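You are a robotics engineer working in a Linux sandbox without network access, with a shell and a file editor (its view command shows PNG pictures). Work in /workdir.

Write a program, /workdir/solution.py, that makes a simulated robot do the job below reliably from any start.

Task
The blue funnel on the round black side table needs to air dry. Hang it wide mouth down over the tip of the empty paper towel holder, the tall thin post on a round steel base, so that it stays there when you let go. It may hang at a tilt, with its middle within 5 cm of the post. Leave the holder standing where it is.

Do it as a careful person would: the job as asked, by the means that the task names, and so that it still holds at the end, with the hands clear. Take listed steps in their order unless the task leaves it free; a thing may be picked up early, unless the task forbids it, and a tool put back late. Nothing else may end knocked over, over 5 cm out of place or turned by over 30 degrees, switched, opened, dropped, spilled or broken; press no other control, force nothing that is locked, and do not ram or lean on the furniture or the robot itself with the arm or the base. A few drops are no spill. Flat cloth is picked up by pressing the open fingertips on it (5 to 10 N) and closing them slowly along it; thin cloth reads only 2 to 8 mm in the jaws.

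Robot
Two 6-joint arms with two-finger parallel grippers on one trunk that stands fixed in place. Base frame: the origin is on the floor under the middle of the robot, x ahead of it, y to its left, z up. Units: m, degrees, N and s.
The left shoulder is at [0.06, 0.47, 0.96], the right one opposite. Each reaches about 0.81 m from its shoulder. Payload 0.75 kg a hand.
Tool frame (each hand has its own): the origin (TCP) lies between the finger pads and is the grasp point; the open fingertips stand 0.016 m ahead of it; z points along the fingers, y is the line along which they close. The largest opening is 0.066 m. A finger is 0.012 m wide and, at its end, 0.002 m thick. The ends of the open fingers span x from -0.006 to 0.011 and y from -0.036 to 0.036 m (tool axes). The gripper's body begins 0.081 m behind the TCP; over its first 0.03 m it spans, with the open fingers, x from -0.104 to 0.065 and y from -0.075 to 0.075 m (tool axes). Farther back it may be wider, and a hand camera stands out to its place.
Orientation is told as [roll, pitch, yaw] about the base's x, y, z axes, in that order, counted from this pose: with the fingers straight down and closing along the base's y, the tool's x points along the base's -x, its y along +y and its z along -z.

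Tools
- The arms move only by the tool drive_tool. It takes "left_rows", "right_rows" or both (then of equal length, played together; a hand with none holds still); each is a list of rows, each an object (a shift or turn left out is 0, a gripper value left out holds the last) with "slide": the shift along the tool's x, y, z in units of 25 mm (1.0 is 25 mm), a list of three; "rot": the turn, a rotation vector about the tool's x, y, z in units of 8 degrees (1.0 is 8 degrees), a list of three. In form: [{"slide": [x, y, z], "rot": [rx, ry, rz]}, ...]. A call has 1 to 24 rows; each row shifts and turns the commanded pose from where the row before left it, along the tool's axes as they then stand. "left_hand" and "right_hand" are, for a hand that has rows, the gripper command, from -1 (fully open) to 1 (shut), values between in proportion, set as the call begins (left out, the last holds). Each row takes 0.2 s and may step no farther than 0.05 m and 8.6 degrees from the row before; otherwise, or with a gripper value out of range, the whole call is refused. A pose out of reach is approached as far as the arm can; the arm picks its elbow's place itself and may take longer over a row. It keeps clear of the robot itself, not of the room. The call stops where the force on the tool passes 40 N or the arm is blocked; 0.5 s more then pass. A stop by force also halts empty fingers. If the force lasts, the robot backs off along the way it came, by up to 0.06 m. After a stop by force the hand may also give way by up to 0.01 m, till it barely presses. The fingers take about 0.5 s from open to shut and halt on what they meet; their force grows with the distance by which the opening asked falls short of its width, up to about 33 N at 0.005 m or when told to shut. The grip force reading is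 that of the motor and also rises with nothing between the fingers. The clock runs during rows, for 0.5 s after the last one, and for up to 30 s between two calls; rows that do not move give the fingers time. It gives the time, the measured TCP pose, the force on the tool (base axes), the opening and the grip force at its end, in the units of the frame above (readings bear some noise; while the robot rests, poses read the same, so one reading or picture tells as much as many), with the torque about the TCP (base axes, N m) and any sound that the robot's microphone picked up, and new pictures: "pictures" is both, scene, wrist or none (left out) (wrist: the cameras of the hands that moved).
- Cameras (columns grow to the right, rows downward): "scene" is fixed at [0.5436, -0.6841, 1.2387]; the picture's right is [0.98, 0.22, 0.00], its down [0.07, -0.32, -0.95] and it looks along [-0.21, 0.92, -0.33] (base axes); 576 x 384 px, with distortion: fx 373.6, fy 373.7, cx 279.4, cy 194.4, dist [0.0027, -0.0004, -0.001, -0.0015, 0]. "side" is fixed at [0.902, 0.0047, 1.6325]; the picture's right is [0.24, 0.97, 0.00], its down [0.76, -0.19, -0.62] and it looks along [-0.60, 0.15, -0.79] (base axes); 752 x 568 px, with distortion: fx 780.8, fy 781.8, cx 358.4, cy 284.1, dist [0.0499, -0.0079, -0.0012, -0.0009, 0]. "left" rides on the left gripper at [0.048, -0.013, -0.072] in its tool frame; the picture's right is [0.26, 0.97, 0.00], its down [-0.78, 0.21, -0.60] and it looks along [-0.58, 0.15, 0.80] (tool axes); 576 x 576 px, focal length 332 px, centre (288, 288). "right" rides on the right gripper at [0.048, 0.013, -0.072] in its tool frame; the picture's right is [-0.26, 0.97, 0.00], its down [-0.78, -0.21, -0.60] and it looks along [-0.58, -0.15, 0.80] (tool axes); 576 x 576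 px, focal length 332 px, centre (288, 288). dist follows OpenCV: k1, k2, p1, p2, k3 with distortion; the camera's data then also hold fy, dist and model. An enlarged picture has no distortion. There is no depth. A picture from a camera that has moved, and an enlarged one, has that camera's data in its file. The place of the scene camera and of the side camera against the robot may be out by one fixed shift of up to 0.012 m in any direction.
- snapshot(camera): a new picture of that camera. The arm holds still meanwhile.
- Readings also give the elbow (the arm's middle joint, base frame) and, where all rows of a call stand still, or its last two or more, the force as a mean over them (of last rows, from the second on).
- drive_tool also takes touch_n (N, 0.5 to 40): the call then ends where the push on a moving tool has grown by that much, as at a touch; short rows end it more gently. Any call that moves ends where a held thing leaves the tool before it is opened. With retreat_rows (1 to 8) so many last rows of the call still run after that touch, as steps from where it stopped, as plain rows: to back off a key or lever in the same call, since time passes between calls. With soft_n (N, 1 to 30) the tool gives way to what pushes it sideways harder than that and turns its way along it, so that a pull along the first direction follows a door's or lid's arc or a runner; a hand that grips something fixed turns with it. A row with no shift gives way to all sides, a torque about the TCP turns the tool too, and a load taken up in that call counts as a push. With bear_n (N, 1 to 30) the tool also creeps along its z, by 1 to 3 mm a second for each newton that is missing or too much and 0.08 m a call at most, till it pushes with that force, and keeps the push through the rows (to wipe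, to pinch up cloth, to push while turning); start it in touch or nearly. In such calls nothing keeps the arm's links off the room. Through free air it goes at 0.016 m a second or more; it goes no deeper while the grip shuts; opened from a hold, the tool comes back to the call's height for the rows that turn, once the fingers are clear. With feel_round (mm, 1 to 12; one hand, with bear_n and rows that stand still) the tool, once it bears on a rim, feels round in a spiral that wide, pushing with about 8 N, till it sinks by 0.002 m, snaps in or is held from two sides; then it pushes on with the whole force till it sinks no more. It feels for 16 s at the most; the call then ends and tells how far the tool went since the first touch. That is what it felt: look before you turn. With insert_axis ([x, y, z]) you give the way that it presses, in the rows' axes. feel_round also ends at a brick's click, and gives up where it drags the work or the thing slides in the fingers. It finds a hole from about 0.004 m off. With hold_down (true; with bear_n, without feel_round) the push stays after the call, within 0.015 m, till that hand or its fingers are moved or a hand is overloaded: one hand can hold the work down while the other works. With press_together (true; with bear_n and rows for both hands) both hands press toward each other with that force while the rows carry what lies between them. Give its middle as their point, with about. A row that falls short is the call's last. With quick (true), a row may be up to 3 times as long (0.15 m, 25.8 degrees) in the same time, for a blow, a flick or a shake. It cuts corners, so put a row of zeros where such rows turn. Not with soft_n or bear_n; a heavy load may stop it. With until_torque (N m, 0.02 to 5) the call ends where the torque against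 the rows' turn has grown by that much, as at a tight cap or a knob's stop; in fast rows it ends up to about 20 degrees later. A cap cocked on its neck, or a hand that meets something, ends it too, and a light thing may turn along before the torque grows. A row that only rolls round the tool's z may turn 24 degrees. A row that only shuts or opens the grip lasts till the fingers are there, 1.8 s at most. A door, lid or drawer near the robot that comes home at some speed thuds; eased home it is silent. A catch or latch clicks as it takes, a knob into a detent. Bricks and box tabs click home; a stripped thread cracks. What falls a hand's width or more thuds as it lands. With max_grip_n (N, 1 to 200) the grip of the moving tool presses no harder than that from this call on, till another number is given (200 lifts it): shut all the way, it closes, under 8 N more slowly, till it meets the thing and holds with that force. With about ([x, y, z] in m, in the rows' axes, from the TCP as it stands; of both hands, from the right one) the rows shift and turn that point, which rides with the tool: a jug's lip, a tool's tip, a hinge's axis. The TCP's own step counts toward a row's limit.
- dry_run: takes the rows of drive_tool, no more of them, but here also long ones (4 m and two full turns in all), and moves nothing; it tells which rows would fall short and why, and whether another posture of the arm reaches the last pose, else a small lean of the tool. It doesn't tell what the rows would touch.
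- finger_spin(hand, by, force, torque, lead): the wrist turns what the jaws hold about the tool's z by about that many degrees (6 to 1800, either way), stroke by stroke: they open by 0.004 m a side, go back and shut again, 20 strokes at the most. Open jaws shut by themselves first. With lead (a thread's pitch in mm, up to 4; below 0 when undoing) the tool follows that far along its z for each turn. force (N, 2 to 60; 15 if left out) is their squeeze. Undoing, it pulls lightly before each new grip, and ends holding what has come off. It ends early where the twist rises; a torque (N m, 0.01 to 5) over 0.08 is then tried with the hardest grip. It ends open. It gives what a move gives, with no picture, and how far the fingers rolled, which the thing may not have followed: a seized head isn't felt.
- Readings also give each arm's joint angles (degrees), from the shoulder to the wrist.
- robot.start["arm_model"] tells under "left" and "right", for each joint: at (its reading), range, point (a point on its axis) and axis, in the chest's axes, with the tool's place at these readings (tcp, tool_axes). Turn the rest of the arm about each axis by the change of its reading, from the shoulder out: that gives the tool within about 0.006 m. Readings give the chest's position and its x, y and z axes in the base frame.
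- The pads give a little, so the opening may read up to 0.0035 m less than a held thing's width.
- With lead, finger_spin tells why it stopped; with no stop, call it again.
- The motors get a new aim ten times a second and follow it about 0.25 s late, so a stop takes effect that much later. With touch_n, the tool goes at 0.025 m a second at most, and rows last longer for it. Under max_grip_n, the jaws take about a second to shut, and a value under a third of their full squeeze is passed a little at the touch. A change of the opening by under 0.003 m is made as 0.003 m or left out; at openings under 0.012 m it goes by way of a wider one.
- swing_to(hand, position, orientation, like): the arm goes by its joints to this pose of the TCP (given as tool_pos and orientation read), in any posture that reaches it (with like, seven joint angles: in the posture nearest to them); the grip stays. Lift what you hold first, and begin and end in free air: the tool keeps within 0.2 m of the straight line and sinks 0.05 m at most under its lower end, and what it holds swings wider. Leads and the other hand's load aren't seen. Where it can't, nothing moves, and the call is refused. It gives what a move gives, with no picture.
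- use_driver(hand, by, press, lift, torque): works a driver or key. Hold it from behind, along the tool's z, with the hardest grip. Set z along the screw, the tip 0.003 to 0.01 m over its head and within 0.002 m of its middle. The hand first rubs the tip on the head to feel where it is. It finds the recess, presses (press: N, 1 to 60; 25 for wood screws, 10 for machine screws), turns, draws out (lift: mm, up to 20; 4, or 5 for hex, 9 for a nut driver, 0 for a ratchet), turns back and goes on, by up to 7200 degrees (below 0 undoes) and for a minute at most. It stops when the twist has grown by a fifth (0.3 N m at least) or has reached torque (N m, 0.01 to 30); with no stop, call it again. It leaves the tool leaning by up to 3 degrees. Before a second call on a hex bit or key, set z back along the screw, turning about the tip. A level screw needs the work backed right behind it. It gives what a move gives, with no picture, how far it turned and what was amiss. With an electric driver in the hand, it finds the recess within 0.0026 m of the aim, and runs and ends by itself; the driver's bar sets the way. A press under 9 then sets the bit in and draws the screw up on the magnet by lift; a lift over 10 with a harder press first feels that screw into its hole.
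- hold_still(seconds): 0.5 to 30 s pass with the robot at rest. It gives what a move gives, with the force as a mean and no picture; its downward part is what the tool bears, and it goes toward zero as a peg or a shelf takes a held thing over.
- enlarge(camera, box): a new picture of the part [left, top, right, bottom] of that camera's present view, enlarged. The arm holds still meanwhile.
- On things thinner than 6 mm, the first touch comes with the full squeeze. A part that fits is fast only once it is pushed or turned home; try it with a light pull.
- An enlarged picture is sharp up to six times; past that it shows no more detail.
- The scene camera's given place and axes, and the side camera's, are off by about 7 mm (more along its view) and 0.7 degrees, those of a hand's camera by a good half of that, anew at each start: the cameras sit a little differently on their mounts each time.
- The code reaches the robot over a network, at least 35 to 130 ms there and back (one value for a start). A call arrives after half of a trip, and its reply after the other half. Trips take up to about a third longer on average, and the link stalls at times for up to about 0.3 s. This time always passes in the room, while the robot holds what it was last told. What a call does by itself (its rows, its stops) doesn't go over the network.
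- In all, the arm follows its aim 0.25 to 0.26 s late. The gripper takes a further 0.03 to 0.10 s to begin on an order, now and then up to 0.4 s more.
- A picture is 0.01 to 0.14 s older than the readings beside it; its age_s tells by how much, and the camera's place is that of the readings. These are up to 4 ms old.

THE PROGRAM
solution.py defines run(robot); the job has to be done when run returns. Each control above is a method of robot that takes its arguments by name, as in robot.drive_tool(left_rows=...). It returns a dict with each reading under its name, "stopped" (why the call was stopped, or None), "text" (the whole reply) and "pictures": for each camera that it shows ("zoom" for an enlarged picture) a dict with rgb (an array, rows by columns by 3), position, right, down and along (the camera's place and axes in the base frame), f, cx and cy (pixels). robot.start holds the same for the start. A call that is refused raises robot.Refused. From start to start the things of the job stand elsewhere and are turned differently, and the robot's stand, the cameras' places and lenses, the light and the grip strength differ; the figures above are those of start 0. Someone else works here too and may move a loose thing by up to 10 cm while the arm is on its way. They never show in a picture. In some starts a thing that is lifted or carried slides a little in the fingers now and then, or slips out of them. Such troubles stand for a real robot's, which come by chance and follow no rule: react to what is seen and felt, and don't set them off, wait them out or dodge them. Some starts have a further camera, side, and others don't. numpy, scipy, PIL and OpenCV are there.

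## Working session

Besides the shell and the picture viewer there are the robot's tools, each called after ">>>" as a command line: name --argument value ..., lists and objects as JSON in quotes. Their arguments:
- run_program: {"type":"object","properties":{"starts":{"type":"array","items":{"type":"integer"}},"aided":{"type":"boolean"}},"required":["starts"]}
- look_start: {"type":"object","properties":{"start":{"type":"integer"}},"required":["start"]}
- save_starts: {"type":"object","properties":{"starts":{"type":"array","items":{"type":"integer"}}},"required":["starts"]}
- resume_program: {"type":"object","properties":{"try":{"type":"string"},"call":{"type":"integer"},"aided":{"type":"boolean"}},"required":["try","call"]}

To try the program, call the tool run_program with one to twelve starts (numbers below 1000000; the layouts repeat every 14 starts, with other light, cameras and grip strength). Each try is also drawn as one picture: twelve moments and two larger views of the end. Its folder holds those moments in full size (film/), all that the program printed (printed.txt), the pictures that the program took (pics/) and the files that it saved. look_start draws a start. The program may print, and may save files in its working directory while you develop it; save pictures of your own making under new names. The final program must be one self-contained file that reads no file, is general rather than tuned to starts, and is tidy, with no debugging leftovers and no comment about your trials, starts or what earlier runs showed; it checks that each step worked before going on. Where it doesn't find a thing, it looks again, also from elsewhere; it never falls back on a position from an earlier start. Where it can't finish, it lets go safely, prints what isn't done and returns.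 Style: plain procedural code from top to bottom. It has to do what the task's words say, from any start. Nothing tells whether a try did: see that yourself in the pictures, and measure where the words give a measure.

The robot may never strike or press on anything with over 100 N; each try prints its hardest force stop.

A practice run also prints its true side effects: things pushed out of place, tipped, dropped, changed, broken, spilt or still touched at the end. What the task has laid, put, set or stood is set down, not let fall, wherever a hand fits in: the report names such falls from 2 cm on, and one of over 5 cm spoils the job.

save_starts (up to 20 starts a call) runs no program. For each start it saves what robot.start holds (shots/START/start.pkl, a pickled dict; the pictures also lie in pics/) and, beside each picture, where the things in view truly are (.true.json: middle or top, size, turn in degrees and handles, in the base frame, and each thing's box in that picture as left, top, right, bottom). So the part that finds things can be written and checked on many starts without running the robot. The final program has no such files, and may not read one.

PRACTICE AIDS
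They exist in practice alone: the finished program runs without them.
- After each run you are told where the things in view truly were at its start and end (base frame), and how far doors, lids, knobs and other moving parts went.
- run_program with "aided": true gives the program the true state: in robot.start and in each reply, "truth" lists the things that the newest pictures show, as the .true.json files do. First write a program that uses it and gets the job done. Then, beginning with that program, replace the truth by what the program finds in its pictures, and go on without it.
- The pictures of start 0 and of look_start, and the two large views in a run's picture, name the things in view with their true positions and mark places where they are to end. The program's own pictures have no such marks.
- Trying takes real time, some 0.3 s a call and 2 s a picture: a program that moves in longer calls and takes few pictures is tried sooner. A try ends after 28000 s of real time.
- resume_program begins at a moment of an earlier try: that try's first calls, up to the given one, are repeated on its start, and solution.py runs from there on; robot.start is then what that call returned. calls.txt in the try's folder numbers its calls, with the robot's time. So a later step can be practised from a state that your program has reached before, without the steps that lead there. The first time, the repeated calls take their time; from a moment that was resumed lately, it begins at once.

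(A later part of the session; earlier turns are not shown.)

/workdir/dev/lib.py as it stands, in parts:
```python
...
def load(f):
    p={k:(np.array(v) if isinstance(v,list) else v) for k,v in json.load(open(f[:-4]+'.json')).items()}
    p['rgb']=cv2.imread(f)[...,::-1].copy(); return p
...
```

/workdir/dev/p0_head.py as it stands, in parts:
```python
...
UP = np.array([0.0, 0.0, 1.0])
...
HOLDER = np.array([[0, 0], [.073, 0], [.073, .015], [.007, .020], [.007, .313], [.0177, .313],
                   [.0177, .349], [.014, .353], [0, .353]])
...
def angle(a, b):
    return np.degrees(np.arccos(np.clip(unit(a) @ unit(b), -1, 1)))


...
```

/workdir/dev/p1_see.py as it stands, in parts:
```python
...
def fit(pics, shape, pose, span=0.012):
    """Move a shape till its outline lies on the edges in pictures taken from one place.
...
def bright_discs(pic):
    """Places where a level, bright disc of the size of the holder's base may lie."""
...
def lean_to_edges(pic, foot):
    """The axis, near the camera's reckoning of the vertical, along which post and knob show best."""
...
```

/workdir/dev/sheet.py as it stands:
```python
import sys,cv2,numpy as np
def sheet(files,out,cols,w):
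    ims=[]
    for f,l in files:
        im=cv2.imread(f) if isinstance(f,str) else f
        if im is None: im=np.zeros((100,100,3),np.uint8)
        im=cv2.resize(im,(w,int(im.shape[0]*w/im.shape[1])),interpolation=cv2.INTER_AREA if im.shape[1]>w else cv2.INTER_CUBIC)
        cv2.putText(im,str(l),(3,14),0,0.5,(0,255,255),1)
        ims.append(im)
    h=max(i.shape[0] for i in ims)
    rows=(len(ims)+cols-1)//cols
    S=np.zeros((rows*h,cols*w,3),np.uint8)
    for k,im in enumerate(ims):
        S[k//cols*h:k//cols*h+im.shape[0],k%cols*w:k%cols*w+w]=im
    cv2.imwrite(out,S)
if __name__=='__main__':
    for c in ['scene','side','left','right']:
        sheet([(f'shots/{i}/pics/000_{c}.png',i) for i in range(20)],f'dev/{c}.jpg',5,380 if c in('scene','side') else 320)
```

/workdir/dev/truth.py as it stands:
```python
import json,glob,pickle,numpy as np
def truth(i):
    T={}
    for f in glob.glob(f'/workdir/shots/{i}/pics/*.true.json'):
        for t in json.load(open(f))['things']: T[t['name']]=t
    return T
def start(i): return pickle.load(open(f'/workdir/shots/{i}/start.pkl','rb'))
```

```bash
cd /workdir && cat dev/p2_plan.py dev/p3_move.py
```

```text
# ---------------------------------------------------------------- planning
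# Joints are in radians: waist, upper arm and forearm (both from the vertical), roll, bend, spin.

def spin_z(a):
    c, s, o = np.cos(a), np.sin(a), np.zeros_like(a)
    return np.stack([c, -s, o, s, c, o, o, o, o + 1], -1).reshape(np.shape(a) + (3, 3))


def spin_y(a):
    c, s, o = np.cos(a), np.sin(a), np.zeros_like(a)
    return np.stack([c, o, s, o, o + 1, o, -s, o, c], -1).reshape(np.shape(a) + (3, 3))


def forward(hand, q):
    """Tool point, tool axes, elbow and wrist for one or many sets of joints."""
    waist = spin_z(q[..., 0])
    fore = waist @ spin_y(q[..., 2])
    elbow = SHOULDER[hand] + UPPER_ARM * (waist @ spin_y(q[..., 1]))[..., 2]
    wrist = elbow + FOREARM * fore[..., 2]
    axes = fore @ spin_z(q[..., 3]) @ spin_y(q[..., 4]) @ spin_z(q[..., 5])
    return wrist + HAND_LENGTH * axes[..., 2], axes, elbow, wrist


def spare_range(q):
    """How many degrees the joints keep from the nearest end of their useful ranges."""
    q = np.degrees(q)
    shoulder = q[..., 1] - np.degrees(CRANK)
    elbow = q[..., 2] - shoulder
    return np.min([70 - shoulder, shoulder + 60, (elbow - 24) / 2, 170 - elbow, 170 - abs(q[..., 3]),
                   126 - q[..., 4], q[..., 4] + 105, 173 - abs(q[..., 5]), 130 - abs(q[..., 0])], 0)


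def inverse(hand, pose, near=None, spare=0):
    """Joints for a pose, with the wrist posture nearest to the joints near; None if out of reach."""
    point, axes = pose
    v = point - HAND_LENGTH * axes[:, 2] - SHOULDER[hand]
    d = np.linalg.norm(v)
    if not 0.05 < d < UPPER_ARM + FOREARM:
        return None
    lean = np.arctan2(np.hypot(v[0], v[1]), v[2])
    waist = np.arctan2(v[1], v[0])
    upper = lean - np.arccos((UPPER_ARM ** 2 + d * d - FOREARM ** 2) / (2 * UPPER_ARM * d))
    fore = lean + np.arccos((FOREARM ** 2 + d * d - UPPER_ARM ** 2) / (2 * FOREARM * d))
    m = (spin_z(waist) @ spin_y(fore)).T @ axes
    best = None
    for sign in (1, -1):
        roll = np.arctan2(sign * m[1, 2], sign * m[0, 2])
        bend = sign * np.arccos(np.clip(m[2, 2], -1, 1))
        rest = (spin_z(roll) @ spin_y(bend)).T @ m
        q = np.array([waist, upper, fore, roll, bend, np.arctan2(rest[1, 0], rest[0, 0])])
        cost = abs(roll) if near is None else abs(q - near)[3:].sum() + abs(roll) / 2
        if spare_range(q) > spare and (best is None or cost < best[0]):
            best = cost, q
    return None if best is None else best[1]


def balls(hand, q, load=None):
    """Middles and radii of balls that cover the arm and the funnel that it holds (load, tool axes)."""
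    point, axes, elbow, wrist = forward(hand, np.atleast_2d(q))
    cover = HAND_BALLS
    if load is not None:
        u = across(load[1], UP)
        a = np.arange(8)[:, None] * np.pi / 4
        rim = load[0] + 0.008 * load[1] + 0.066 * (np.cos(a) * u + np.sin(a) * np.cross(load[1], u))
        cover = np.vstack([cover, np.c_[rim, np.full(8, 0.012)], [*(load[0] + 0.04 * load[1]), 0.04]])
    on_hand = point[:, None] + cover[:, :3] @ axes.transpose(0, 2, 1)
    on_arm = wrist[:, None] + np.linspace(0, 1, 7)[:, None] * (elbow - wrist)[:, None]
    return np.concatenate([on_hand, on_arm], 1), np.r_[cover[:, 3], np.full(7, 0.036)]


def gaps(hand, q, room, load=None):
    """Per set of joints, the free gaps to holder, robot, table and loose funnel."""
    p, r = balls(hand, q, load)
    far = np.full(len(p), 1.0)
    own = np.linalg.norm(p - np.clip(p, *PLANK), axis=-1)
    own = np.minimum(own, np.hypot(p[..., 0] + 0.05, p[..., 1]) - 0.09)
    own = np.minimum(own, np.linalg.norm(p - SHOULDER[hand], axis=-1) - 0.09)
    if room.get("arm") is not None:
        centres, radii = room["arm"]
        own = np.minimum(own, (np.linalg.norm(p[:, :, None] - centres[0], axis=-1) - radii).min(-1) - 0.02)
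    holder = table = funnel = far
    if room.get("holder") is not None:
        d = p - room["holder"][0]
        out, high = np.hypot(d[..., 0], d[..., 1]), d[..., 2]
        post = np.hypot(out, np.maximum(high - POST + 0.018, 0)) - 0.018
        holder = (post - r).min(1)
        base = np.hypot(np.maximum(out - 0.073, 0), np.maximum(high - 0.02, 0))
        table = (np.minimum(high, base) - r).min(1)
    if room.get("funnel") is not None and load is None:
        middle = room["funnel"][0] + 0.045 * room["funnel"][1]
        funnel = (np.linalg.norm(p - middle, axis=-1) - r - 0.08).min(1)
    return np.stack([holder, (own - r).min(1), table, funnel], -1)


def joint_line(a, b):
    return np.linspace(a, b, 2 + int(np.degrees(abs(b - a).max()) / 3))


def route(hand, start, goal, room, load=None):
    """A list of joint sets from start to goal with safe gaps all along, or None."""
    safe = np.array([0.07, 0.035, 0.05, 0.04])
    ends = gaps(hand, np.array([start, goal]), room, load)

    def shortfall(way):
        q = np.vstack([joint_line(a, b) for a, b in zip(way, way[1:])])
        points = forward(hand, q)[0]
        # Near an end that is itself tight, the gap only has to grow on the way out of it.
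        away = np.linalg.norm(points[:, None] - points[[0, -1]], axis=-1)
        need = np.minimum(safe, (ends - 0.003 + 0.15 * away[..., None]).min(1))
        return np.maximum(need - gaps(hand, q, room, load), 0).max(0).sum()

    if shortfall([start, goal]) == 0:
        return [start, goal]
    low, high = sorted((start, goal), key=lambda q: forward(hand, q)[0][2])
    point, axes = forward(hand, low)[:2]
    top = max(forward(hand, high)[0][2] + 0.02, 1.10)
    best = 0.02, None
    for reach in (0, 0.06, 0.12, 0.18):
        for a in np.arange(8 if reach else 1) * np.pi / 4:
            aside = point + reach * np.array([np.cos(a), np.sin(a), 0])
            column = [low]
            for z in (point[2] + 0.02, (point[2] + top) / 2, top):
                heading = spin_z(np.arctan2(*(aside - SHOULDER[hand])[1::-1])
                                 - np.arctan2(*(point - SHOULDER[hand])[1::-1]))
                q = inverse(hand, (level(aside) + z * UP, heading @ axes), column[-1])
                column += [] if q is None else [q]
            for count in range(2, len(column) + 1):
                way = column[:count] + [high]
                way = way if low is start else way[::-1]
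                lack = shortfall(way)
                if lack == 0:
                    return way
                if lack < best[0]:
                    best = lack, way
    return best[1]


def gaze(target, back, distance, sideways, offset):
    """The hand pose whose camera sees target from direction back, offset degrees beside the tool's z."""
    y = across(back, sideways)
    axes = np.column_stack([np.cross(y, -back), y, -back]) @ spin_y(np.radians(offset))
    return target + distance * back - axes @ CAMERA, axes


def grip_pose(funnel, z):
    """The hand on the spout, with the fingers pointing along z and the camera on the mouth's side."""
    foot, axis = funnel
    x = across(z, -axis)
    return foot + GRIP * axis, np.column_stack([x, np.cross(z, x), z])


def standoff_pose(funnel, grip):
    """Where the hand halts before a grip, with the whole funnel in its view."""
    back = unit(0.5 * UP - grip[1][:, 2])
    return gaze(funnel[0] + 0.04 * funnel[1], back, 0.24, grip[1][:, 1], 18)


def in_hand(funnel, pose):
    return pose[1].T @ (funnel[0] - pose[0]), pose[1].T @ funnel[1]


def carrying_pose(hand, load, foot, swerve=0):
    """The hand pose that holds the funnel upright at foot, pointing swerve degrees off the arm."""
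    out = spin_z(np.radians(swerve)) @ unit(level(foot - SHOULDER[hand]))
    ahead = across(load[1], UP)
    axes = np.column_stack([out, np.cross(UP, out), UP]) @ np.array([ahead, np.cross(load[1], ahead), load[1]])
    return foot - axes @ load[0], axes


def grip_options(funnel, room, place):
    """Ways (hand, fingers' direction) to take the funnel and hold it upright at place, the best first."""
    options = []
    for hand in HANDS:
        out = across(funnel[1], unit(level(funnel[0] - SHOULDER[hand])) if funnel[1][2] > 0.7 else -UP)
        for slant in range(15, 95, 5):
            ahead = np.sin(np.radians(slant)) * out - np.cos(np.radians(slant)) * funnel[1]
            over = inverse(hand, carrying_pose(hand, in_hand(funnel, grip_pose(funnel, ahead)), place))
            if over is None:
                continue
            for swerve in (0, 15, -15, 30, -30, 45, -45, 60, -60, 80, -80):
                grip = grip_pose(funnel, turn(np.radians(swerve) * funnel[1]) @ ahead)
                q = inverse(hand, grip)
                if q is None:
                    continue
                before = inverse(hand, standoff_pose(funnel, grip), q)
                lifted = inverse(hand, (grip[0] + 0.05 * UP, grip[1]), q)
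                if before is None or lifted is None:
                    continue
                holder, own, table, _ = gaps(hand, np.array([q, before, lifted]), room).min(0)
                spare = spare_range(np.array([q, before, lifted, over])).min()
                if holder < 0.02 or own < 0.012 or table < -0.012 or spare < 1:
                    continue
                straight_wrist = np.maximum(18 - np.degrees(abs(np.array([q[4], over[4]]))), 0).sum()
                cost = (max(0.09 - holder, 0) * 60 + max(0.05 - own, 0) * 80 + max(0.005 - table, 0) * 100
                        + max(12 - spare, 0) * 0.25 + abs(swerve) / 30 + abs(slant - 50) / 40 + straight_wrist / 15)
                options.append((cost, hand, grip[1][:, 2]))
    return [option[1:] for option in sorted(options, key=lambda option: option[0])]


# ---------------------------------------------------------------- moving
# world holds the robot, its last readings, the things' poses and what each hand carries.

def hand_pose(world, hand):
    return forward(hand, joints(world, hand))[:2]


def joints(world, hand):
    a, mirror = np.radians(world["now"][hand + "_joint angles"]), -SIDE[hand]
    return np.array([mirror * a[0], a[1] + CRANK, a[1] + a[3], mirror * a[4], a[5], mirror * a[6]])


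def room_for(world, hand):
    return {"holder": world["holder"], "funnel": world["funnel"],
            "arm": balls(OTHER[hand], joints(world, OTHER[hand]), world["load"][OTHER[hand]])}


def rows_along(hand, way, step):
    """drive_tool rows that lead through sets of joints, in steps of at most step metres."""
    q = np.vstack([way[0]] + [joint_line(a, b)[1:] for a, b in zip(way, way[1:])])
    points, axes = forward(hand, q)[:2]
    turns = Rotation.from_matrix(axes)
    lengths = np.max([np.linalg.norm(np.diff(points, axis=0), axis=1) / step,
                      np.degrees((turns[:-1].inv() * turns[1:]).magnitude()) / 6,
                      np.degrees(abs(np.diff(q, axis=0))).max(1) / 8], 0)
    marks = np.r_[0, np.cumsum(lengths + 1e-6)]
    at = np.linspace(0, marks[-1], 1 + int(np.ceil(marks[-1])))
    points, axes = forward(hand, np.column_stack([np.interp(at, marks, joint) for joint in q.T]))[:2]
    turns = Rotation.from_matrix(axes)
    slides = turns[:-1].inv().apply(np.diff(points, axis=0)) / 0.025
    rots = np.degrees((turns[:-1].inv() * turns[1:]).as_rotvec()) / 8
    return [{"slide": slide.tolist(), "rot": rot.tolist()} for slide, rot in zip(slides, rots)]


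def holds_spout(world, hand):
    return 0.006 < world["now"][hand + "_width"] < 0.022


def check_load(world):
    for hand in HANDS:
        if world["load"][hand] is not None and not holds_spout(world, hand):
            world["load"][hand] = None
            raise Trouble("the funnel slipped out of the fingers")


def drive(world, hand, rows, **options):
    """Play rows; tells whether they ran to their end."""
    for first in range(0, len(rows), 24):
        world["now"] = world["robot"].drive_tool(**{hand + "_rows": rows[first:first + 24]}, **options)
        check_load(world)
        if world["now"]["stopped"]:
            print(f"The {hand} hand stopped: {world['now']['stopped']}")
            return False
    return True


def slide_to(world, hand, pose, step=0.012, tries=1, within=0.002):
    """Go to a pose nearby. The soft joints leave a rest, which further tries take up."""
    for _ in range(tries):
        start = joints(world, hand)
        goal = inverse(hand, pose, start, -2)
        if goal is None or not drive(world, hand, rows_along(hand, [start, goal], step)):
            return False
        if np.linalg.norm(hand_pose(world, hand)[0] - pose[0]) < within:
            break
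    return True


def way_to(world, hand, pose):
    start = joints(world, hand)
    goal = inverse(hand, pose, start)
    return None if goal is None else route(hand, start, goal, room_for(world, hand), world["load"][hand])


def travel(world, hand, pose, within=0.03):
    """Go to a pose by a way that keeps clear of everything known."""
    for _ in range(4):
        way = way_to(world, hand, pose)
        if way is None:
            raise Trouble(f"the {hand} hand has no clear way")
        drive(world, hand, rows_along(hand, way, 0.03 if world["load"][hand] is None else 0.022))
        point, axes = hand_pose(world, hand)
        twist = np.degrees(Rotation.from_matrix(axes.T @ pose[1]).magnitude())
        if np.linalg.norm(point - pose[0]) < within and twist < 6:
            return
    raise Trouble(f"the {hand} hand did not get where it should")


def set_fingers(world, hand, command):
    drive(world, hand, [{}] * 3, **{hand + "_hand": command})


def picture(world, hand):
    return world["robot"].snapshot(camera=hand)["pictures"][hand]


def close_up(world, hand, pic, points):
    """An enlarged picture of the part of pic in which the points lie."""
    pixels = project(pic, points.reshape(-1, 3))
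    size = np.array(pic["rgb"].shape[1::-1])
    half = np.clip(np.ptp(pixels, axis=0).max() / 2 + 8, 48, size.min() / 2)
    middle = np.clip((pixels.min(0) + pixels.max(0)) / 2, half, size - half)
    box = [int(v) for v in np.r_[middle - half, middle + half]]
    return world["robot"].enlarge(camera=hand, box=box)["pictures"]["zoom"]
```

```bash
cd /workdir && cat dev/p4_job.py dev/p9_debug.py; cat dev/lib.py dev/ds.py dev/t_hold.py dev/last.py
```

```text
# ---------------------------------------------------------------- the job

def watch_pose(hand, target, eye, offset):
    """The hand pose that shows target from eye, in the gap between the fingers."""
    back, distance = unit(eye - target), np.linalg.norm(eye - target)
    sideways = unit(np.cross(back + 0.2 * unit(level(SHOULDER[hand] - target)), UP))
    return gaze(target - 0.1 * SIDE[hand] * distance * sideways, back, distance, sideways, offset)


def lookout_pose(hand, target, out=0.30):
    """High on the hand's own side, out of the other arm's way, facing target."""
    return watch_pose(hand, target, np.array([out, 0.36 * SIDE[hand], 1.22]), 20)


def seen_in(pic):
    """Funnel and holder in one picture, each None if it isn't there."""
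    funnel, funnel_score = find_funnel(pic)
    holder, holder_score = find_holder(pic)
    funnel = funnel if funnel_score > 0.6 else None
    if holder_score < 0.6:
        return funnel, None
    return funnel and righted(funnel, pic, holder[1]), righted(holder, pic, holder[1])


def survey(world):
    """Find funnel and holder with both hands' cameras, turning them to one place after another."""
    table = 0.6 if world["holder"] is None else world["holder"][0][2]
    targets = [level(world[name][0]) for name in ("holder", "funnel") if world[name] is not None]
    targets += [np.array([x, y, 0]) for x, y in ((.5, 0), (.35, .15), (.35, -.15), (.7, .2), (.7, -.2))]
    funnels, holders = [], []
    for out in (0.30, 0.44):
        for target in targets:
            for hand in HANDS:
                pose = lookout_pose(hand, target + table * UP, out)
                if way_to(world, hand, pose) is None:
                    continue
                travel(world, hand, pose)
                funnel, holder = seen_in(picture(world, hand))
                if holder is not None:
                    holders.append(holder[0])
                    world["holder"] = np.mean([h for h in holders if np.linalg.norm(h - holder[0]) < 0.07], 0), UP
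                if funnel is not None:
                    funnels.append((holder is not None, len(funnels), funnel))
            if funnels and holders:
                world["funnel"] = at_rest(max(funnels)[2], world["holder"])
                return
    raise Trouble("can't see the " + ("holder" if funnels else "funnel"))


def at_rest(funnel, holder):
    """A roughly known funnel, set squarely on the table if it seems to stand there."""
    if angle(funnel[1], UP) < 15 and abs(funnel[0][2] - holder[0][2]) < 0.06:
        return level(funnel[0]) + holder[0][2] * UP, UP
    return funnel


def hangs(funnel, holder):
    """Whether the post's tip sits deep inside the funnel, with the mouth down."""
    d = tip_of(holder) - funnel[0]
    depth = d @ funnel[1]
    return angle(funnel[1], holder[1]) < 50 and 0.035 < depth < 0.08 and np.linalg.norm(d - depth * funnel[1]) < 0.025


def hover_place(world):
    return tip_of(world["holder"]) + 0.065 * UP


def plan_grip(world):
    """A hand and a direction of its fingers for which the ways to the funnel and on to the post are clear."""
    funnel, room = world["funnel"], {"holder": world["holder"], "funnel": world["funnel"]}
    for hand, z in grip_options(funnel, room, hover_place(world))[:25]:
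        grip = grip_pose(funnel, z)
        load = in_hand(funnel, grip)
        lifted = inverse(hand, (grip[0] + 0.05 * UP, grip[1]))
        over = inverse(hand, carrying_pose(hand, load, hover_place(world)), lifted)
        if (over is not None and route(hand, joints(world, hand), inverse(
                hand, standoff_pose(funnel, grip), joints(world, hand)), room)
                and route(hand, lifted, over, room, load)):
            return hand, z
    raise Trouble("neither hand can take the funnel and reach the post with it")


def check_holder(world, hand):
    """See with this hand's camera whether the holder still stands where it was; tells if it has moved."""
    pose = lookout_pose(hand, world["holder"][0])
    point, axes = hand_pose(world, hand)
    if np.linalg.norm(point - pose[0]) > 0.04 or angle(axes[:, 1], pose[1][:, 1]) > 8:
        travel(world, hand, pose)
    pic = picture(world, hand)
    holder, score = find_holder(pic)
    if score < 0.6:
        return False
    holder = righted(holder, pic, holder[1])
    if np.linalg.norm(holder[0] - world["holder"][0]) < 0.04:
        return False
    world["holder"] = holder
    return True


def come_to_funnel(world):
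    """Bring a hand to the standoff, planning anew while the things aren't where they were."""
    for _ in range(4):
        hand, z = plan_grip(world)
        if check_holder(world, OTHER[hand]):
            continue
        travel(world, hand, standoff_pose(world["funnel"], grip_pose(world["funnel"], z)))
        pic = picture(world, hand)
        seen, score = find_funnel(pic, world["funnel"])
        if score < 0.6:
            raise Trouble("the funnel isn't where it was")
        funnel = righted(seen, pic, seen[1]) if angle(seen[1], UP) < 10 else seen
        shift = np.linalg.norm(funnel[0] - world["funnel"][0]) + angle(funnel[1], world["funnel"][1]) / 500
        world["funnel"] = at_rest(funnel, world["holder"])
        if shift < 0.035 and not check_holder(world, OTHER[hand]):
            return hand, z, seen
    raise Trouble("the things keep moving")


def take_funnel(world):
    """Grip the spout under the eye of the hand's own camera and lift; gives the hand."""
    hand, z, seen = come_to_funnel(world)
    for back in (0.05, 0.02, 0, 0, 0, 0, 0):
        point, axes = grip_pose(seen, z)
        if not slide_to(world, hand, (point - back * axes[:, 2], axes), 0.015, tries=2, within=0.004):
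            raise Trouble("the hand met something on its way to the spout")
        before = seen
        seen, score = find_funnel(picture(world, hand), before)
        if score < 0.5 or np.linalg.norm(grip_pose(seen, z)[0] - point) > 0.035:
            raise Trouble("the funnel isn't where it was")
        point, axes = hand_pose(world, hand)
        miss = axes.T @ (grip_pose(seen, z)[0] - point)
        if (abs(miss) < [0.004, 0.003, 0.004]).all():
            break
    if (abs(miss) > 0.008).any():
        raise Trouble("the fingers didn't get round the spout")
    set_fingers(world, hand, 0.3)
    set_fingers(world, hand, 1)
    if not holds_spout(world, hand):
        raise Trouble("the fingers missed the spout")
    point, axes = hand_pose(world, hand)
    axis = axes.T @ world["funnel"][1]
    world["load"][hand] = -GRIP * axis, axis
    slide_to(world, hand, (point + 0.055 * UP, axes))
    return hand


def take_watch(world, hand, skip):
    """Put the free hand's camera where it sees base, post and funnel together; skip that many places."""
    tip = tip_of(world["holder"])
    home = unit(level(SHOULDER[hand] - tip))
    poses = [watch_pose(hand, tip, tip + distance * spin_z(np.radians(swing * SIDE[hand])) @ home + 0.10 * UP, 44)
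             for distance, swing in ((.33, 0), (.33, -20), (.33, 20), (.40, 0), (.40, -20), (.40, 20), (.48, 0))]
    poses = [pose for pose in poses if way_to(world, hand, pose) is not None]
    if not poses:
        raise Trouble("the free hand can't get a view of the post")
    travel(world, hand, poses[skip % len(poses)])


def watch(world, hand, holder=None):
    """Holder and funnel as this hand's camera sees them, refined on enlarged pictures.

    With holder given, its tip is hidden by now: it is only checked that base and post haven't moved.
    """
    pic = picture(world, hand)
    funnel, score = find_funnel(pic)
    if score < 0.55:
        raise Trouble("the free hand's camera doesn't see the funnel")
    measured = holder is not None
    if measured:
        again, score = fit([pic], HOLDER, holder, 0.006)
        if score < 0.5 or np.linalg.norm(project(pic, again[0]) - project(pic, holder[0])) > 4:
            raise Trouble("the holder isn't where it was")
        top = close_up(world, hand, pic, rings(FUNNEL, funnel))
    else:
        holder, score = find_holder(pic)
        if score < 0.55:
            raise Trouble("the free hand's camera doesn't see the holder")
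        top = close_up(world, hand, pic, np.vstack([rings(FUNNEL, funnel)[:3], rings(HOLDER, holder)[3:]]))
        base = close_up(world, hand, pic, rings(HOLDER, holder)[:3])
        holder, score = fit([pic, top, base], HOLDER, holder, 0.003)
    funnel, funnel_score = fit([pic, top], FUNNEL, funnel, 0.004)
    if min(score, funnel_score) < 0.5:
        raise Trouble("the enlarged pictures don't bear out funnel and holder")
    return holder, funnel


def steer(world, hand, holder, funnel, depth, right_up):
    """Move the held funnel so that the post's tip lies on its axis, depth inside the mouth."""
    fix = turn_onto(holder[1], UP)
    point, axes = hand_pose(world, hand)
    foot, axis = fix @ (funnel[0] - tip_of(holder)), fix @ funnel[1]
    lever = axes @ world["load"][hand][0]
    for share in (1, 0.5, 0) if right_up and angle(axis, UP) > 3 else (0,):
        tilt = turn(share * Rotation.from_matrix(turn_onto(axis, UP)).as_rotvec())
        pose = point + (-depth * tilt @ axis - foot) + lever - tilt @ lever, tilt @ axes
        if inverse(hand, pose, joints(world, hand)) is not None:
            break
    slide_to(world, hand, pose, 0.008, tries=3)


def offsets(holder, funnel):
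    """How deep the post's tip is inside the mouth, and how far beside the funnel's axis."""
    d = tip_of(holder) - funnel[0]
    return d @ funnel[1], np.linalg.norm(np.cross(d, funnel[1]))


def hang_funnel(world, hand):
    """Carry the funnel over the post, line it up, lower it on and let go; gives the holder as watched."""
    watcher = OTHER[hand]
    for view in range(3):
        travel(world, hand, carrying_pose(hand, world["load"][hand], hover_place(world)), 0.015)
        take_watch(world, watcher, view)
        try:
            for _ in range(6):
                holder, funnel = watch(world, watcher)
                depth, beside = offsets(holder, funnel)
                if beside < 0.005 and depth > -0.05:
                    break
                steer(world, hand, holder, funnel, -0.04, True)
            if beside < 0.01:
                break
        except Trouble as trouble:
            if world["load"][hand] is None:
                raise
            print(f"Looking again from elsewhere: {trouble}.")
    else:
        raise Trouble("the funnel can't be lined up with the post")
    for goal in (0.01, 0.038, SEAT - 0.004, SEAT - 0.003, SEAT - 0.003, SEAT - 0.003):
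        steer(world, hand, holder, funnel, min(goal, SEAT - 1.3 * beside), False)
        holder, funnel = watch(world, watcher, holder)
        depth, beside = offsets(holder, funnel)
        if depth > SEAT - 0.008 and beside < 0.006:
            break
    if depth < SEAT - 0.016 or beside > 0.012:
        raise Trouble("the funnel didn't go down on the post")
    let_go(world, hand)
    return holder


def let_go(world, hand):
    """Open the fingers and draw the hand back along them."""
    world["load"][hand] = None
    set_fingers(world, hand, 0.4)
    set_fingers(world, hand, -1)
    point, axes = hand_pose(world, hand)
    slide_to(world, hand, (point - 0.10 * axes[:, 2] + 0.04 * UP, axes))


def set_down(world, hand, spot):
    """Stand the held funnel on the table at spot and let go."""
    over = [carrying_pose(hand, world["load"][hand], spot + 0.05 * UP, swerve) for swerve in SWERVES]
    over = [pose for pose in over if way_to(world, hand, pose) is not None]
    if not over:
        raise Trouble("there is no clear way down to the table")
    travel(world, hand, over[0], 0.015)
    let_go(world, hand)


def back_off(world):
    """After trouble: open the empty hands and draw them out of the things' reach."""
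    for hand in HANDS:
        if world["load"][hand] is not None:
            set_down(world, hand, world["funnel"][0])
        elif world["now"][hand + "_width"] < 0.06 or hand_pose(world, hand)[0][2] < world["holder"][0][2] + 0.17:
            let_go(world, hand)


def run(robot):
    world = {"robot": robot, "now": robot.start, "holder": None, "funnel": None, "load": dict.fromkeys(HANDS)}
    for name in HANDS:
        funnel, holder = seen_in(robot.start["pictures"][name])
        world["funnel"], world["holder"] = funnel or world["funnel"], holder or world["holder"]
    for attempt in range(4):
        try:
            survey(world)
            hand = take_funnel(world)
            holder = hang_funnel(world, hand)
            world["now"] = robot.hold_still(seconds=2)
            holder, funnel = watch(world, OTHER[hand], holder)
            if hangs(funnel, holder):
                print("Done: the funnel hangs on the post.")
                return
        except Trouble as trouble:
            print(f"Trouble: {trouble}.")
            if any(world["load"].values()):
                return
            back_off(world)

# ---- development logging
np.set_printoptions(precision=4, suppress=True, linewidth=200)
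def _true(world):
    T={t['name']:t for t in world.get('truth') or []}
    return T
def _wrap():
    g=globals()
    W={}
    def wrap(name,after):
        f=g[name]
        def w(*a,**k):
            if a and isinstance(a[0],dict) and 'robot' in a[0]: W['w']=a[0]
            r=f(*a,**k); after(r,*a,**k); return r
        g[name]=w
    mm=lambda v:(np.asarray(v)*1000).round(1)
    def a_drive(r,world,hand,rows,**k):
        n=world['now']
        if n.get('truth'): W['T']={t['name']:t for t in n['truth']}
        print(f"   t{n['time_s']} {hand[0]} {len(rows)} rows {k or ''} at {n[hand+'_tool_pos']} q {[round(x) for x in n[hand+'_joint angles']]} F {np.linalg.norm(n[hand+'_force']):.0f} w {n[hand+'_width']}", [l for l in n['text'].split('\n') if 'short' in l or 'sound' in l or 'heard' in l] or '')
    wrap('drive',a_drive)
    def a_ff(r,pic,expected=None):
        if r[0] is None: print('  funnel none'); return
        s=f'  funnel {r[1]:.2f} {r[0][0]} tilt {angle(r[0][1],UP):.1f}'
        if expected is not None and 'w' in W:
            for h in HANDS:
                p,R=hand_pose(W['w'],h)
                if np.linalg.norm(p-pic['position'])<.1: s+=f' grip in tool {mm(R.T@(r[0][0]+GRIP*r[0][1]-p))} axis {(R.T@r[0][1]).round(2)}'
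        print(s)
    wrap('find_funnel',a_ff)
    wrap('find_holder',lambda r,pic: print('  holder none' if r[0] is None else f'  holder {r[1]:.2f} {righted(r[0],pic,r[0][1])[0]} tilt {angle(r[0][1],UP):.1f}'))
    wrap('plan_grip',lambda r,world: print('PLAN',r[0],round(angle(r[1],-world['funnel'][1])),round(angle(level(r[1]),level(world['funnel'][0]-SHOULDER[r[0]]))),world['funnel'],world['holder'][0]))
    def a_watch(r,world,hand,holder=None):
        h,f=r; fix=turn_onto(h[1],UP); rel=fix@(f[0]+.0625*f[1]-tip_of(h))
        s=f'WATCH depth,beside {mm(offsets(h,f))} tilt {angle(h[1],f[1]):.1f} rel {mm(rel)}'
        if 'truth' in world['robot'].start:
            T={t['name']:t for t in world['robot'].snapshot(camera=hand)['truth']}
            if len(T)==2:
                y=np.radians(T['funnel']['yaw']); tr=np.array(T['funnel']['centre'])-.01*np.array([np.cos(y),np.sin(y),0])-np.array(T['paper towel holder']['centre'])-[0,0,.1765]
                s+=f" true {mm(tr)} tilt {T['funnel']['tilt']} ERR {mm(rel-tr)}"
        print(s)
    wrap('watch',a_watch)
_wrap()
_run=run
def run(robot):
    import io,contextlib,traceback
    b=io.StringIO()
    with contextlib.redirect_stdout(b):
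        try: _run(robot)
        except Exception: print('CRASH',traceback.format_exc())
    open('log.txt','w').write(b.getvalue())
    print(' | '.join(l[:110] for l in b.getvalue().split('\n') if l[:1] not in (' ','') and not l.startswith(('WATCH','PLAN'))))
import sys,time,glob,json; sys.path.insert(0,'/workdir/dev')
from truth import *
from sheet import sheet
exec(''.join(open(f'/workdir/dev/{n}.py').read() for n in('p0_head','p1_see','p2_plan')))
np.set_printoptions(precision=4,suppress=True,linewidth=200)
def things(i):
    T=truth(i); f=np.array(T['funnel']['centre']); y=np.radians(T['funnel']['yaw']); f-=.01*np.array([np.cos(y),np.sin(y),0]); f[2]=.6
    h=np.array(T['paper towel holder']['centre']); h[2]=.6
    return (f,UP),(h,UP)
def load(f):
    p={k:(np.array(v) if isinstance(v,list) else v) for k,v in json.load(open(f[:-4]+'.json')).items()}
    p['rgb']=cv2.imread(f)[...,::-1].copy(); return p
def draw(pic,items,k=1):
    im=(255*(pic['rgb'][...,::-1]/255)**.7).astype(np.uint8).copy()
    im=cv2.resize(im,None,fx=k,fy=k,interpolation=cv2.INTER_CUBIC)
    for shape,pose in items:
        if pose is None: continue
        for q in (project(pic,outline(shape,pose,pic['position'])[0])+.5)*k-.5:
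            if abs(q).max()<5000: cv2.circle(im,tuple(int(round(v)) for v in q),1 if k>1 else 0,(0,0,255) if shape is HOLDER else (0,255,255),-1)
    return im
from lib import *
import os,re
def dataset(pat):
    out=[]
    for d in sorted(sum((glob.glob(f'/workdir/runs/{p}_*') for p in pat.split(',')),[])):
        if not os.path.exists(d+'/log.txt'): continue
        fs=[f for f in sorted(glob.glob(d+'/pics/*.png')) if 'scene' not in f and 'side' not in f]
        groups=[]
        for f in fs:
            if 'zoom' in f: groups[-1].append(f)
            else: groups.append([f])
        groups=[g for g in groups if len(g)>1]
        W=[l for l in open(d+'/log.txt') if l.startswith('WATCH')]
        if len(W)!=len(groups): print('skip',d,len(W),len(groups)); continue
        for g,l in zip(groups,W):
            m=re.search(r'true \[(.*?)\]',l)
            out.append((os.path.basename(d),g,np.array(m.group(1).split(),float)/1000 if m else None))
    return out
from ds import *
ims=[]
for name,g,tr in dataset('008'):
    if len(g)<3: continue
    P=[load(f) for f in g]
    H,s0=find_holder(P[0]); F,sf=find_funnel(P[0])
    if H is None: print(name,'none'); continue
    H,s=fit(P,HOLDER,H,.003); F,sf=fit(P[:2],FUNNEL,F,.004)
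    rel=turn_onto(H[1],UP)@(F[0]+.0625*F[1]-tip_of(H)); v=unit(level(H[0]-P[0]['position']))
    e=(rel-tr)*1000
    print(name,f'{s0:.2f} {s:.2f} {sf:.2f} along {e@v:.1f} side {e@np.cross(UP,v):.1f} z {e[2]:.1f} basez {righted(H,P[0],H[1])[0][2]:.3f}')
    if abs(e@v)>4 and len(ims)<12:
        for p in P[1:]: ims.append((draw(p,[(FUNNEL,F),(HOLDER,H)]),f'{name} {e@v:.0f}'))
sheet(ims,'/workdir/dev/a.jpg',4,440)
from lib import *
import os
ims=[]
for a in sys.argv[1:]:
    d,n=a.split(':'); fs=[f for f in sorted(glob.glob(f'/workdir/runs/{d}/pics/*.png')) if 'scene' not in f and 'side' not in f and 'zoom' not in f][-int(n):]
    for f in fs:
        p=load(f); F,sf=find_funnel(p); H,sh=find_holder(p)
        ims.append((draw(p,[(FUNNEL,F),(HOLDER,H)]),d[-7:]+' '+os.path.basename(f)[:-4]+f' F{sf:.2f} H{sh:.2f}'))
n=len(ims); cols=min(n,3 if n<=6 else 4 if n<=12 else 6)
sheet(ims,'/workdir/dev/a.jpg',cols,min(576,1760//cols))
```

```bash
cd /workdir && cat runs/008_start9/log.txt | cut -c1-220; ls runs/008_start9 runs/008_start9/pics | head -80
```

```text
  funnel 0.67 [ 0.515  -0.2728  0.5487] tilt 8.8
  holder none
  funnel 0.95 [ 0.5464 -0.2232  0.5978] tilt 1.9
  holder none
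   t3.5 l 12 rows  at [0.2499, 0.2532, 1.1761] q [41, -25, 0, 96, 12, 87, -23] F 16 w 0.066 
  funnel 0.98 [ 0.503  -0.273   0.6321] tilt 7.9
  holder 0.94 [0.5502 0.0037 0.5965] tilt 7.5
   t5.3 r 5 rows  at [0.3161, -0.2711, 1.1487] q [38, -7, 0, 81, 0, 103, 10] F 17 w 0.066 
  funnel 0.91 [ 0.5423 -0.222   0.5956] tilt 1.3
  holder 0.56 [0.542  0.0227 0.6003] tilt 2.6
PLAN right 60 0 (array([ 0.5537, -0.2115,  0.5965]), array([0., 0., 1.])) [0.5502 0.0037 0.5965]
   t6.7 l 3 rows  at [0.2743, 0.264, 1.1648] q [41, -19, 0, 91, 5, 93, -12] F 17 w 0.066 
  holder none
   t10.4 r 15 rows  at [0.4843, -0.2473, 0.7822] q [28, 30, 0, 109, 1, 17, -1] F 6 w 0.066 
  funnel 0.92 [ 0.5493 -0.2224  0.5959] tilt 2.3 grip in tool [-29.9  -5.1 107. ] axis [-0.42  0.04 -0.9 ]
  holder 0.93 [0.5525 0.0057 0.596 ] tilt 7.4
   t13.0 r 9 rows  at [0.511, -0.2379, 0.7213] q [27, 49, 0, 118, -1, -47, -2] F 7 w 0.066 
  funnel 0.70 [ 0.6031 -0.2885  0.6093] tilt 99.7 grip in tool [ 79.5  13.3 119. ] axis [0.08 0.99 0.13]
Trouble: the funnel isn't where it was.
   t14.8 r 3 rows {'right_hand': 0.4} at [0.5101, -0.2377, 0.721] q [27, 49, 0, 118, -1, -48, -2] F 8 w 0.0202 
   t16.3 r 3 rows {'right_hand': -1} at [0.5091, -0.2382, 0.7192] q [27, 49, 0, 118, -1, -47, -2] F 3 w 0.066 
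   t19.1 r 11 rows  at [0.4309, -0.2799, 0.7976] q [27, 28, 0, 142, -2, -48, -2] F 16 w 0.066 
   t19.8 l 1 rows  at [0.2777, 0.2624, 1.1613] q [41, -18, 0, 90, 4, 93, -11] F 17 w 0.066 
  funnel 1.00 [ 0.5349 -0.3263  0.6337] tilt 7.6
  holder none
   t24.3 r 19 rows  at [0.2732, -0.2634, 1.1613] q [42, -19, 0, 91, 4, 92, -11] F 8 w 0.066 
  funnel 0.90 [ 0.5774 -0.2753  0.6015] tilt 2.0
  holder 0.87 [0.5386 0.0231 0.5986] tilt 2.3
PLAN right 60 0 (array([ 0.5803, -0.2512,  0.5986]), array([0., 0., 1.])) [0.5386 0.0231 0.5986]
  holder none
   t28.5 r 16 rows  at [0.5051, -0.2758, 0.7892] q [23, 30, 0, 108, 2, 19, -2] F 7 w 0.066 
  funnel 0.86 [ 0.5742 -0.2771  0.5969] tilt 2.2 grip in tool [-21.9 -26.  109.9] axis [-0.42  0.05 -0.91]
  holder none
   t31.0 r 9 rows  at [0.5362, -0.29, 0.7202] q [20, 49, 0, 117, -4, -46, -1] F 7 w 0.066 
  funnel 0.98 [ 0.5789 -0.2781  0.5939] tilt 5.0 grip in tool [-2.2 -0.2 56.5] axis [-0.9   0.02 -0.44]
   t32.3 r 3 rows  at [0.5614, -0.281, 0.7036] q [20, 53, 0, 110, -4, -43, -2] F 13 w 0.066 
   t33.1 r 1 rows  at [0.5671, -0.2787, 0.7038] q [20, 54, 0, 108, -4, -42, -2] F 15 w 0.066 
  funnel 1.00 [ 0.5723 -0.2801  0.5963] tilt 7.9 grip in tool [-1.5  1.9 18.6] axis [-0.92 -0.01 -0.39]
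   t34.2 r 2 rows  at [0.581, -0.2704, 0.6945] q [20, 56, 0, 104, -3, -40, -2] F 14 w 0.066 
  funnel 0.97 [ 0.5737 -0.2794  0.5968] tilt 6.3 grip in tool [-1.1 -0.6 -2.1] axis [-0.91 -0.01 -0.42]
   t35.6 r 3 rows {'right_hand': 0.3} at [0.581, -0.2687, 0.6929] q [20, 57, 0, 103, -4, -40, -2] F 13 w 0.0234 
   t37.0 r 3 rows {'right_hand': 1} at [0.5812, -0.2688, 0.693] q [20, 57, 0, 103, -4, -40, -2] F 8 w 0.014 
   t38.5 r 5 rows  at [0.576, -0.2705, 0.7299] q [20, 49, 0, 108, -4, -36, -2] F 18 w 0.0111 
   t46.2 r 33 rows  at [0.5356, 0.018, 1.1329] q [46, 32, 0, 48, -2, 38, -3] F 28 w 0.0108 
   t47.0 r 1 rows  at [0.5371, 0.0245, 1.1169] q [46, 34, 0, 48, 0, 38, -3] F 26 w 0.0108 
   t49.0 l 7 rows  at [0.3304, 0.1712, 1.0166] q [49, -8, 0, 113, -4, 47, 8] F 7 w 0.066 
  funnel 0.87 [0.5421 0.044  0.9796] tilt 5.0
  holder none
Looking again from elsewhere: the free hand's camera doesn't see the holder.
   t49.8 r 1 rows  at [0.5386, 0.0245, 1.1182] q [46, 34, 0, 48, 0, 38, -3] F 4 w 0.0108 
   t51.8 l 7 rows  at [0.3889, 0.232, 1.0058] q [28, -4, 0, 110, 21, 53, -44] F 14 w 0.066 
  funnel 0.84 [0.5579 0.0375 1.0072] tilt 4.7
  holder none
Looking again from elsewhere: the free hand's camera doesn't see the holder.
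   t52.7 r 1 rows  at [0.539, 0.0241, 1.1102] q [46, 34, 0, 49, 0, 37, -3] F 17 w 0.0108 
   t55.9 l 13 rows  at [0.2929, 0.0948, 1.0104] q [67, 3, 0, 100, -24, 58, 54] F 16 w 0.066 
  funnel 0.94 [0.5318 0.0506 0.9493] tilt 5.3
  holder none
Looking again from elsewhere: the free hand's camera doesn't see the holder.
Trouble: the funnel can't be lined up with the post.
runs/008_start9:
calls.txt
film
film.png
log.txt
pics
printed.txt
solution.py

runs/008_start9/pics:
000_left.json
000_left.png
000_right.json
000_right.png
000_scene.json
000_scene.png
000_side.json
000_side.png
002_left.json
002_left.png
005_right.json
005_right.png
007_left.json
007_left.png
010_right.json
010_right.png
011_left.json
011_left.png
013_right.json
013_right.png
019_left.json
019_left.png
022_right.json
022_right.png
023_left.json
023_left.png
025_right.json
025_right.png
026_left.json
026_left.png
029_right.json
029_right.png
032_right.json
032_right.png
034_right.json
034_right.png
045_left.json
045_left.png
048_left.json
048_left.png
052_left.json
052_left.png
```

```bash
cd /workdir/dev && python3 last.py 008_start2:3 008_start9:3 008_start10:3 008_start11:3
```

```text
(no output)
```

View /workdir/dev/a.jpg

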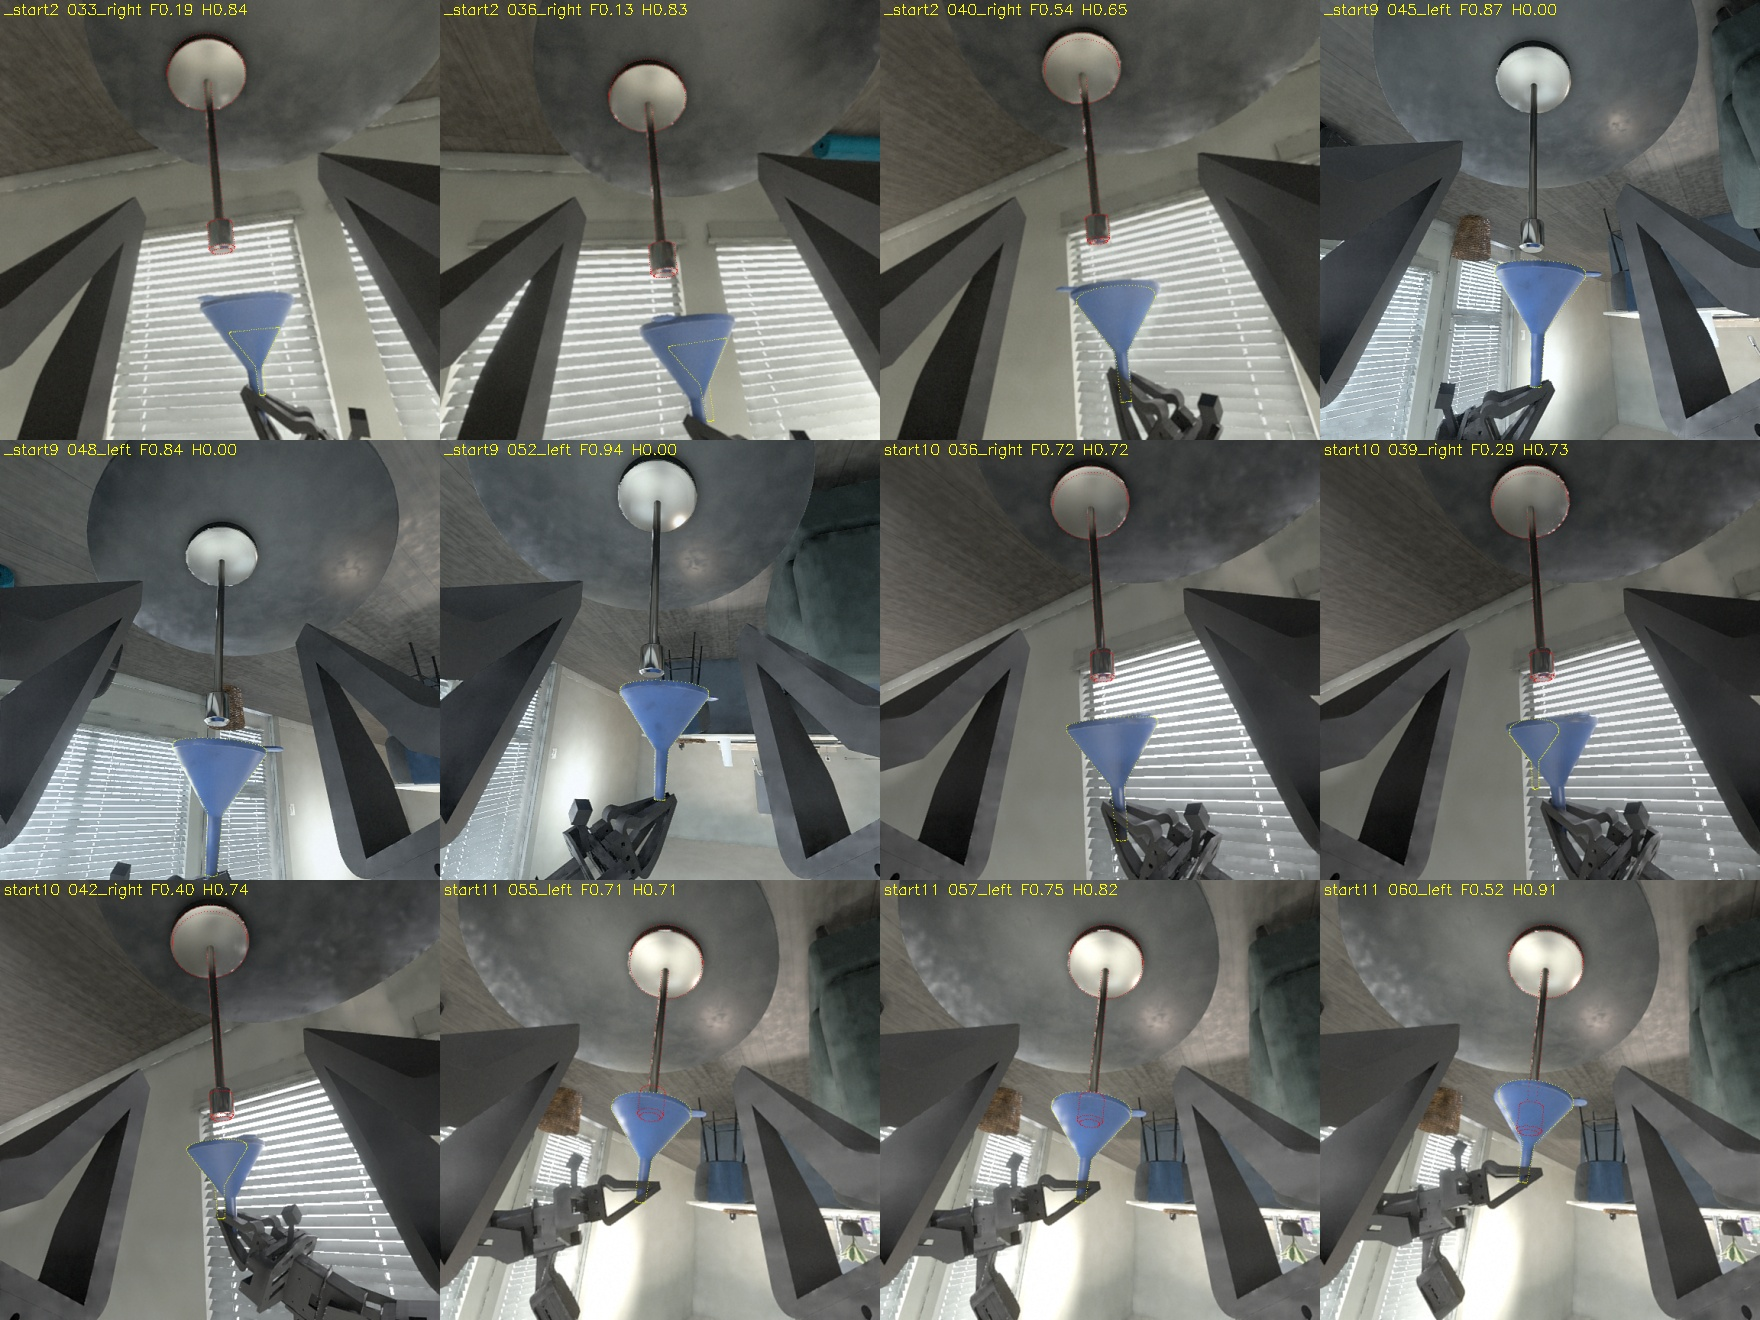

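```bash
cd /workdir/dev && cat > t1.py <<'E'
from lib import *
for f in ['008_start9/pics/045_left','008_start9/pics/048_left','008_start9/pics/052_left','008_start9/pics/007_left','008_start9/pics/023_left']:
    p=load('/workdir/runs/'+f+'.png')
    print(f, np.median(p['rgb'].reshape(-1,3),0))
    for foot in bright_discs(p):
        ax=lean_to_edges(p,foot); pose,s=fit([p],HOLDER,(foot,ax),.006)
        print('  ',foot,angle(ax,UP).round(1),pose[0],angle(pose[1],UP).round(1),round(s,2))
E
python3 t1.py; ls ../runs; python3 - <<'E'
import glob
print(len([f for f in glob.glob('/workdir/runs/*/pics/*.png') if 'scene' not in f and 'side' not in f]))
E
nproc
```

```text
008_start9/pics/045_left [56. 61. 61.]
008_start9/pics/048_left [52. 56. 56.]
008_start9/pics/052_left [51. 57. 57.]
008_start9/pics/007_left [55. 59. 59.]
008_start9/pics/023_left [49. 54. 54.]
003_start0
004_start0
005_start7
006_start0
007_start0
008_start1
008_start10
008_start11
008_start12
008_start2
008_start3
008_start4
008_start5
008_start6
008_start7
008_start8
008_start9
434
2
```

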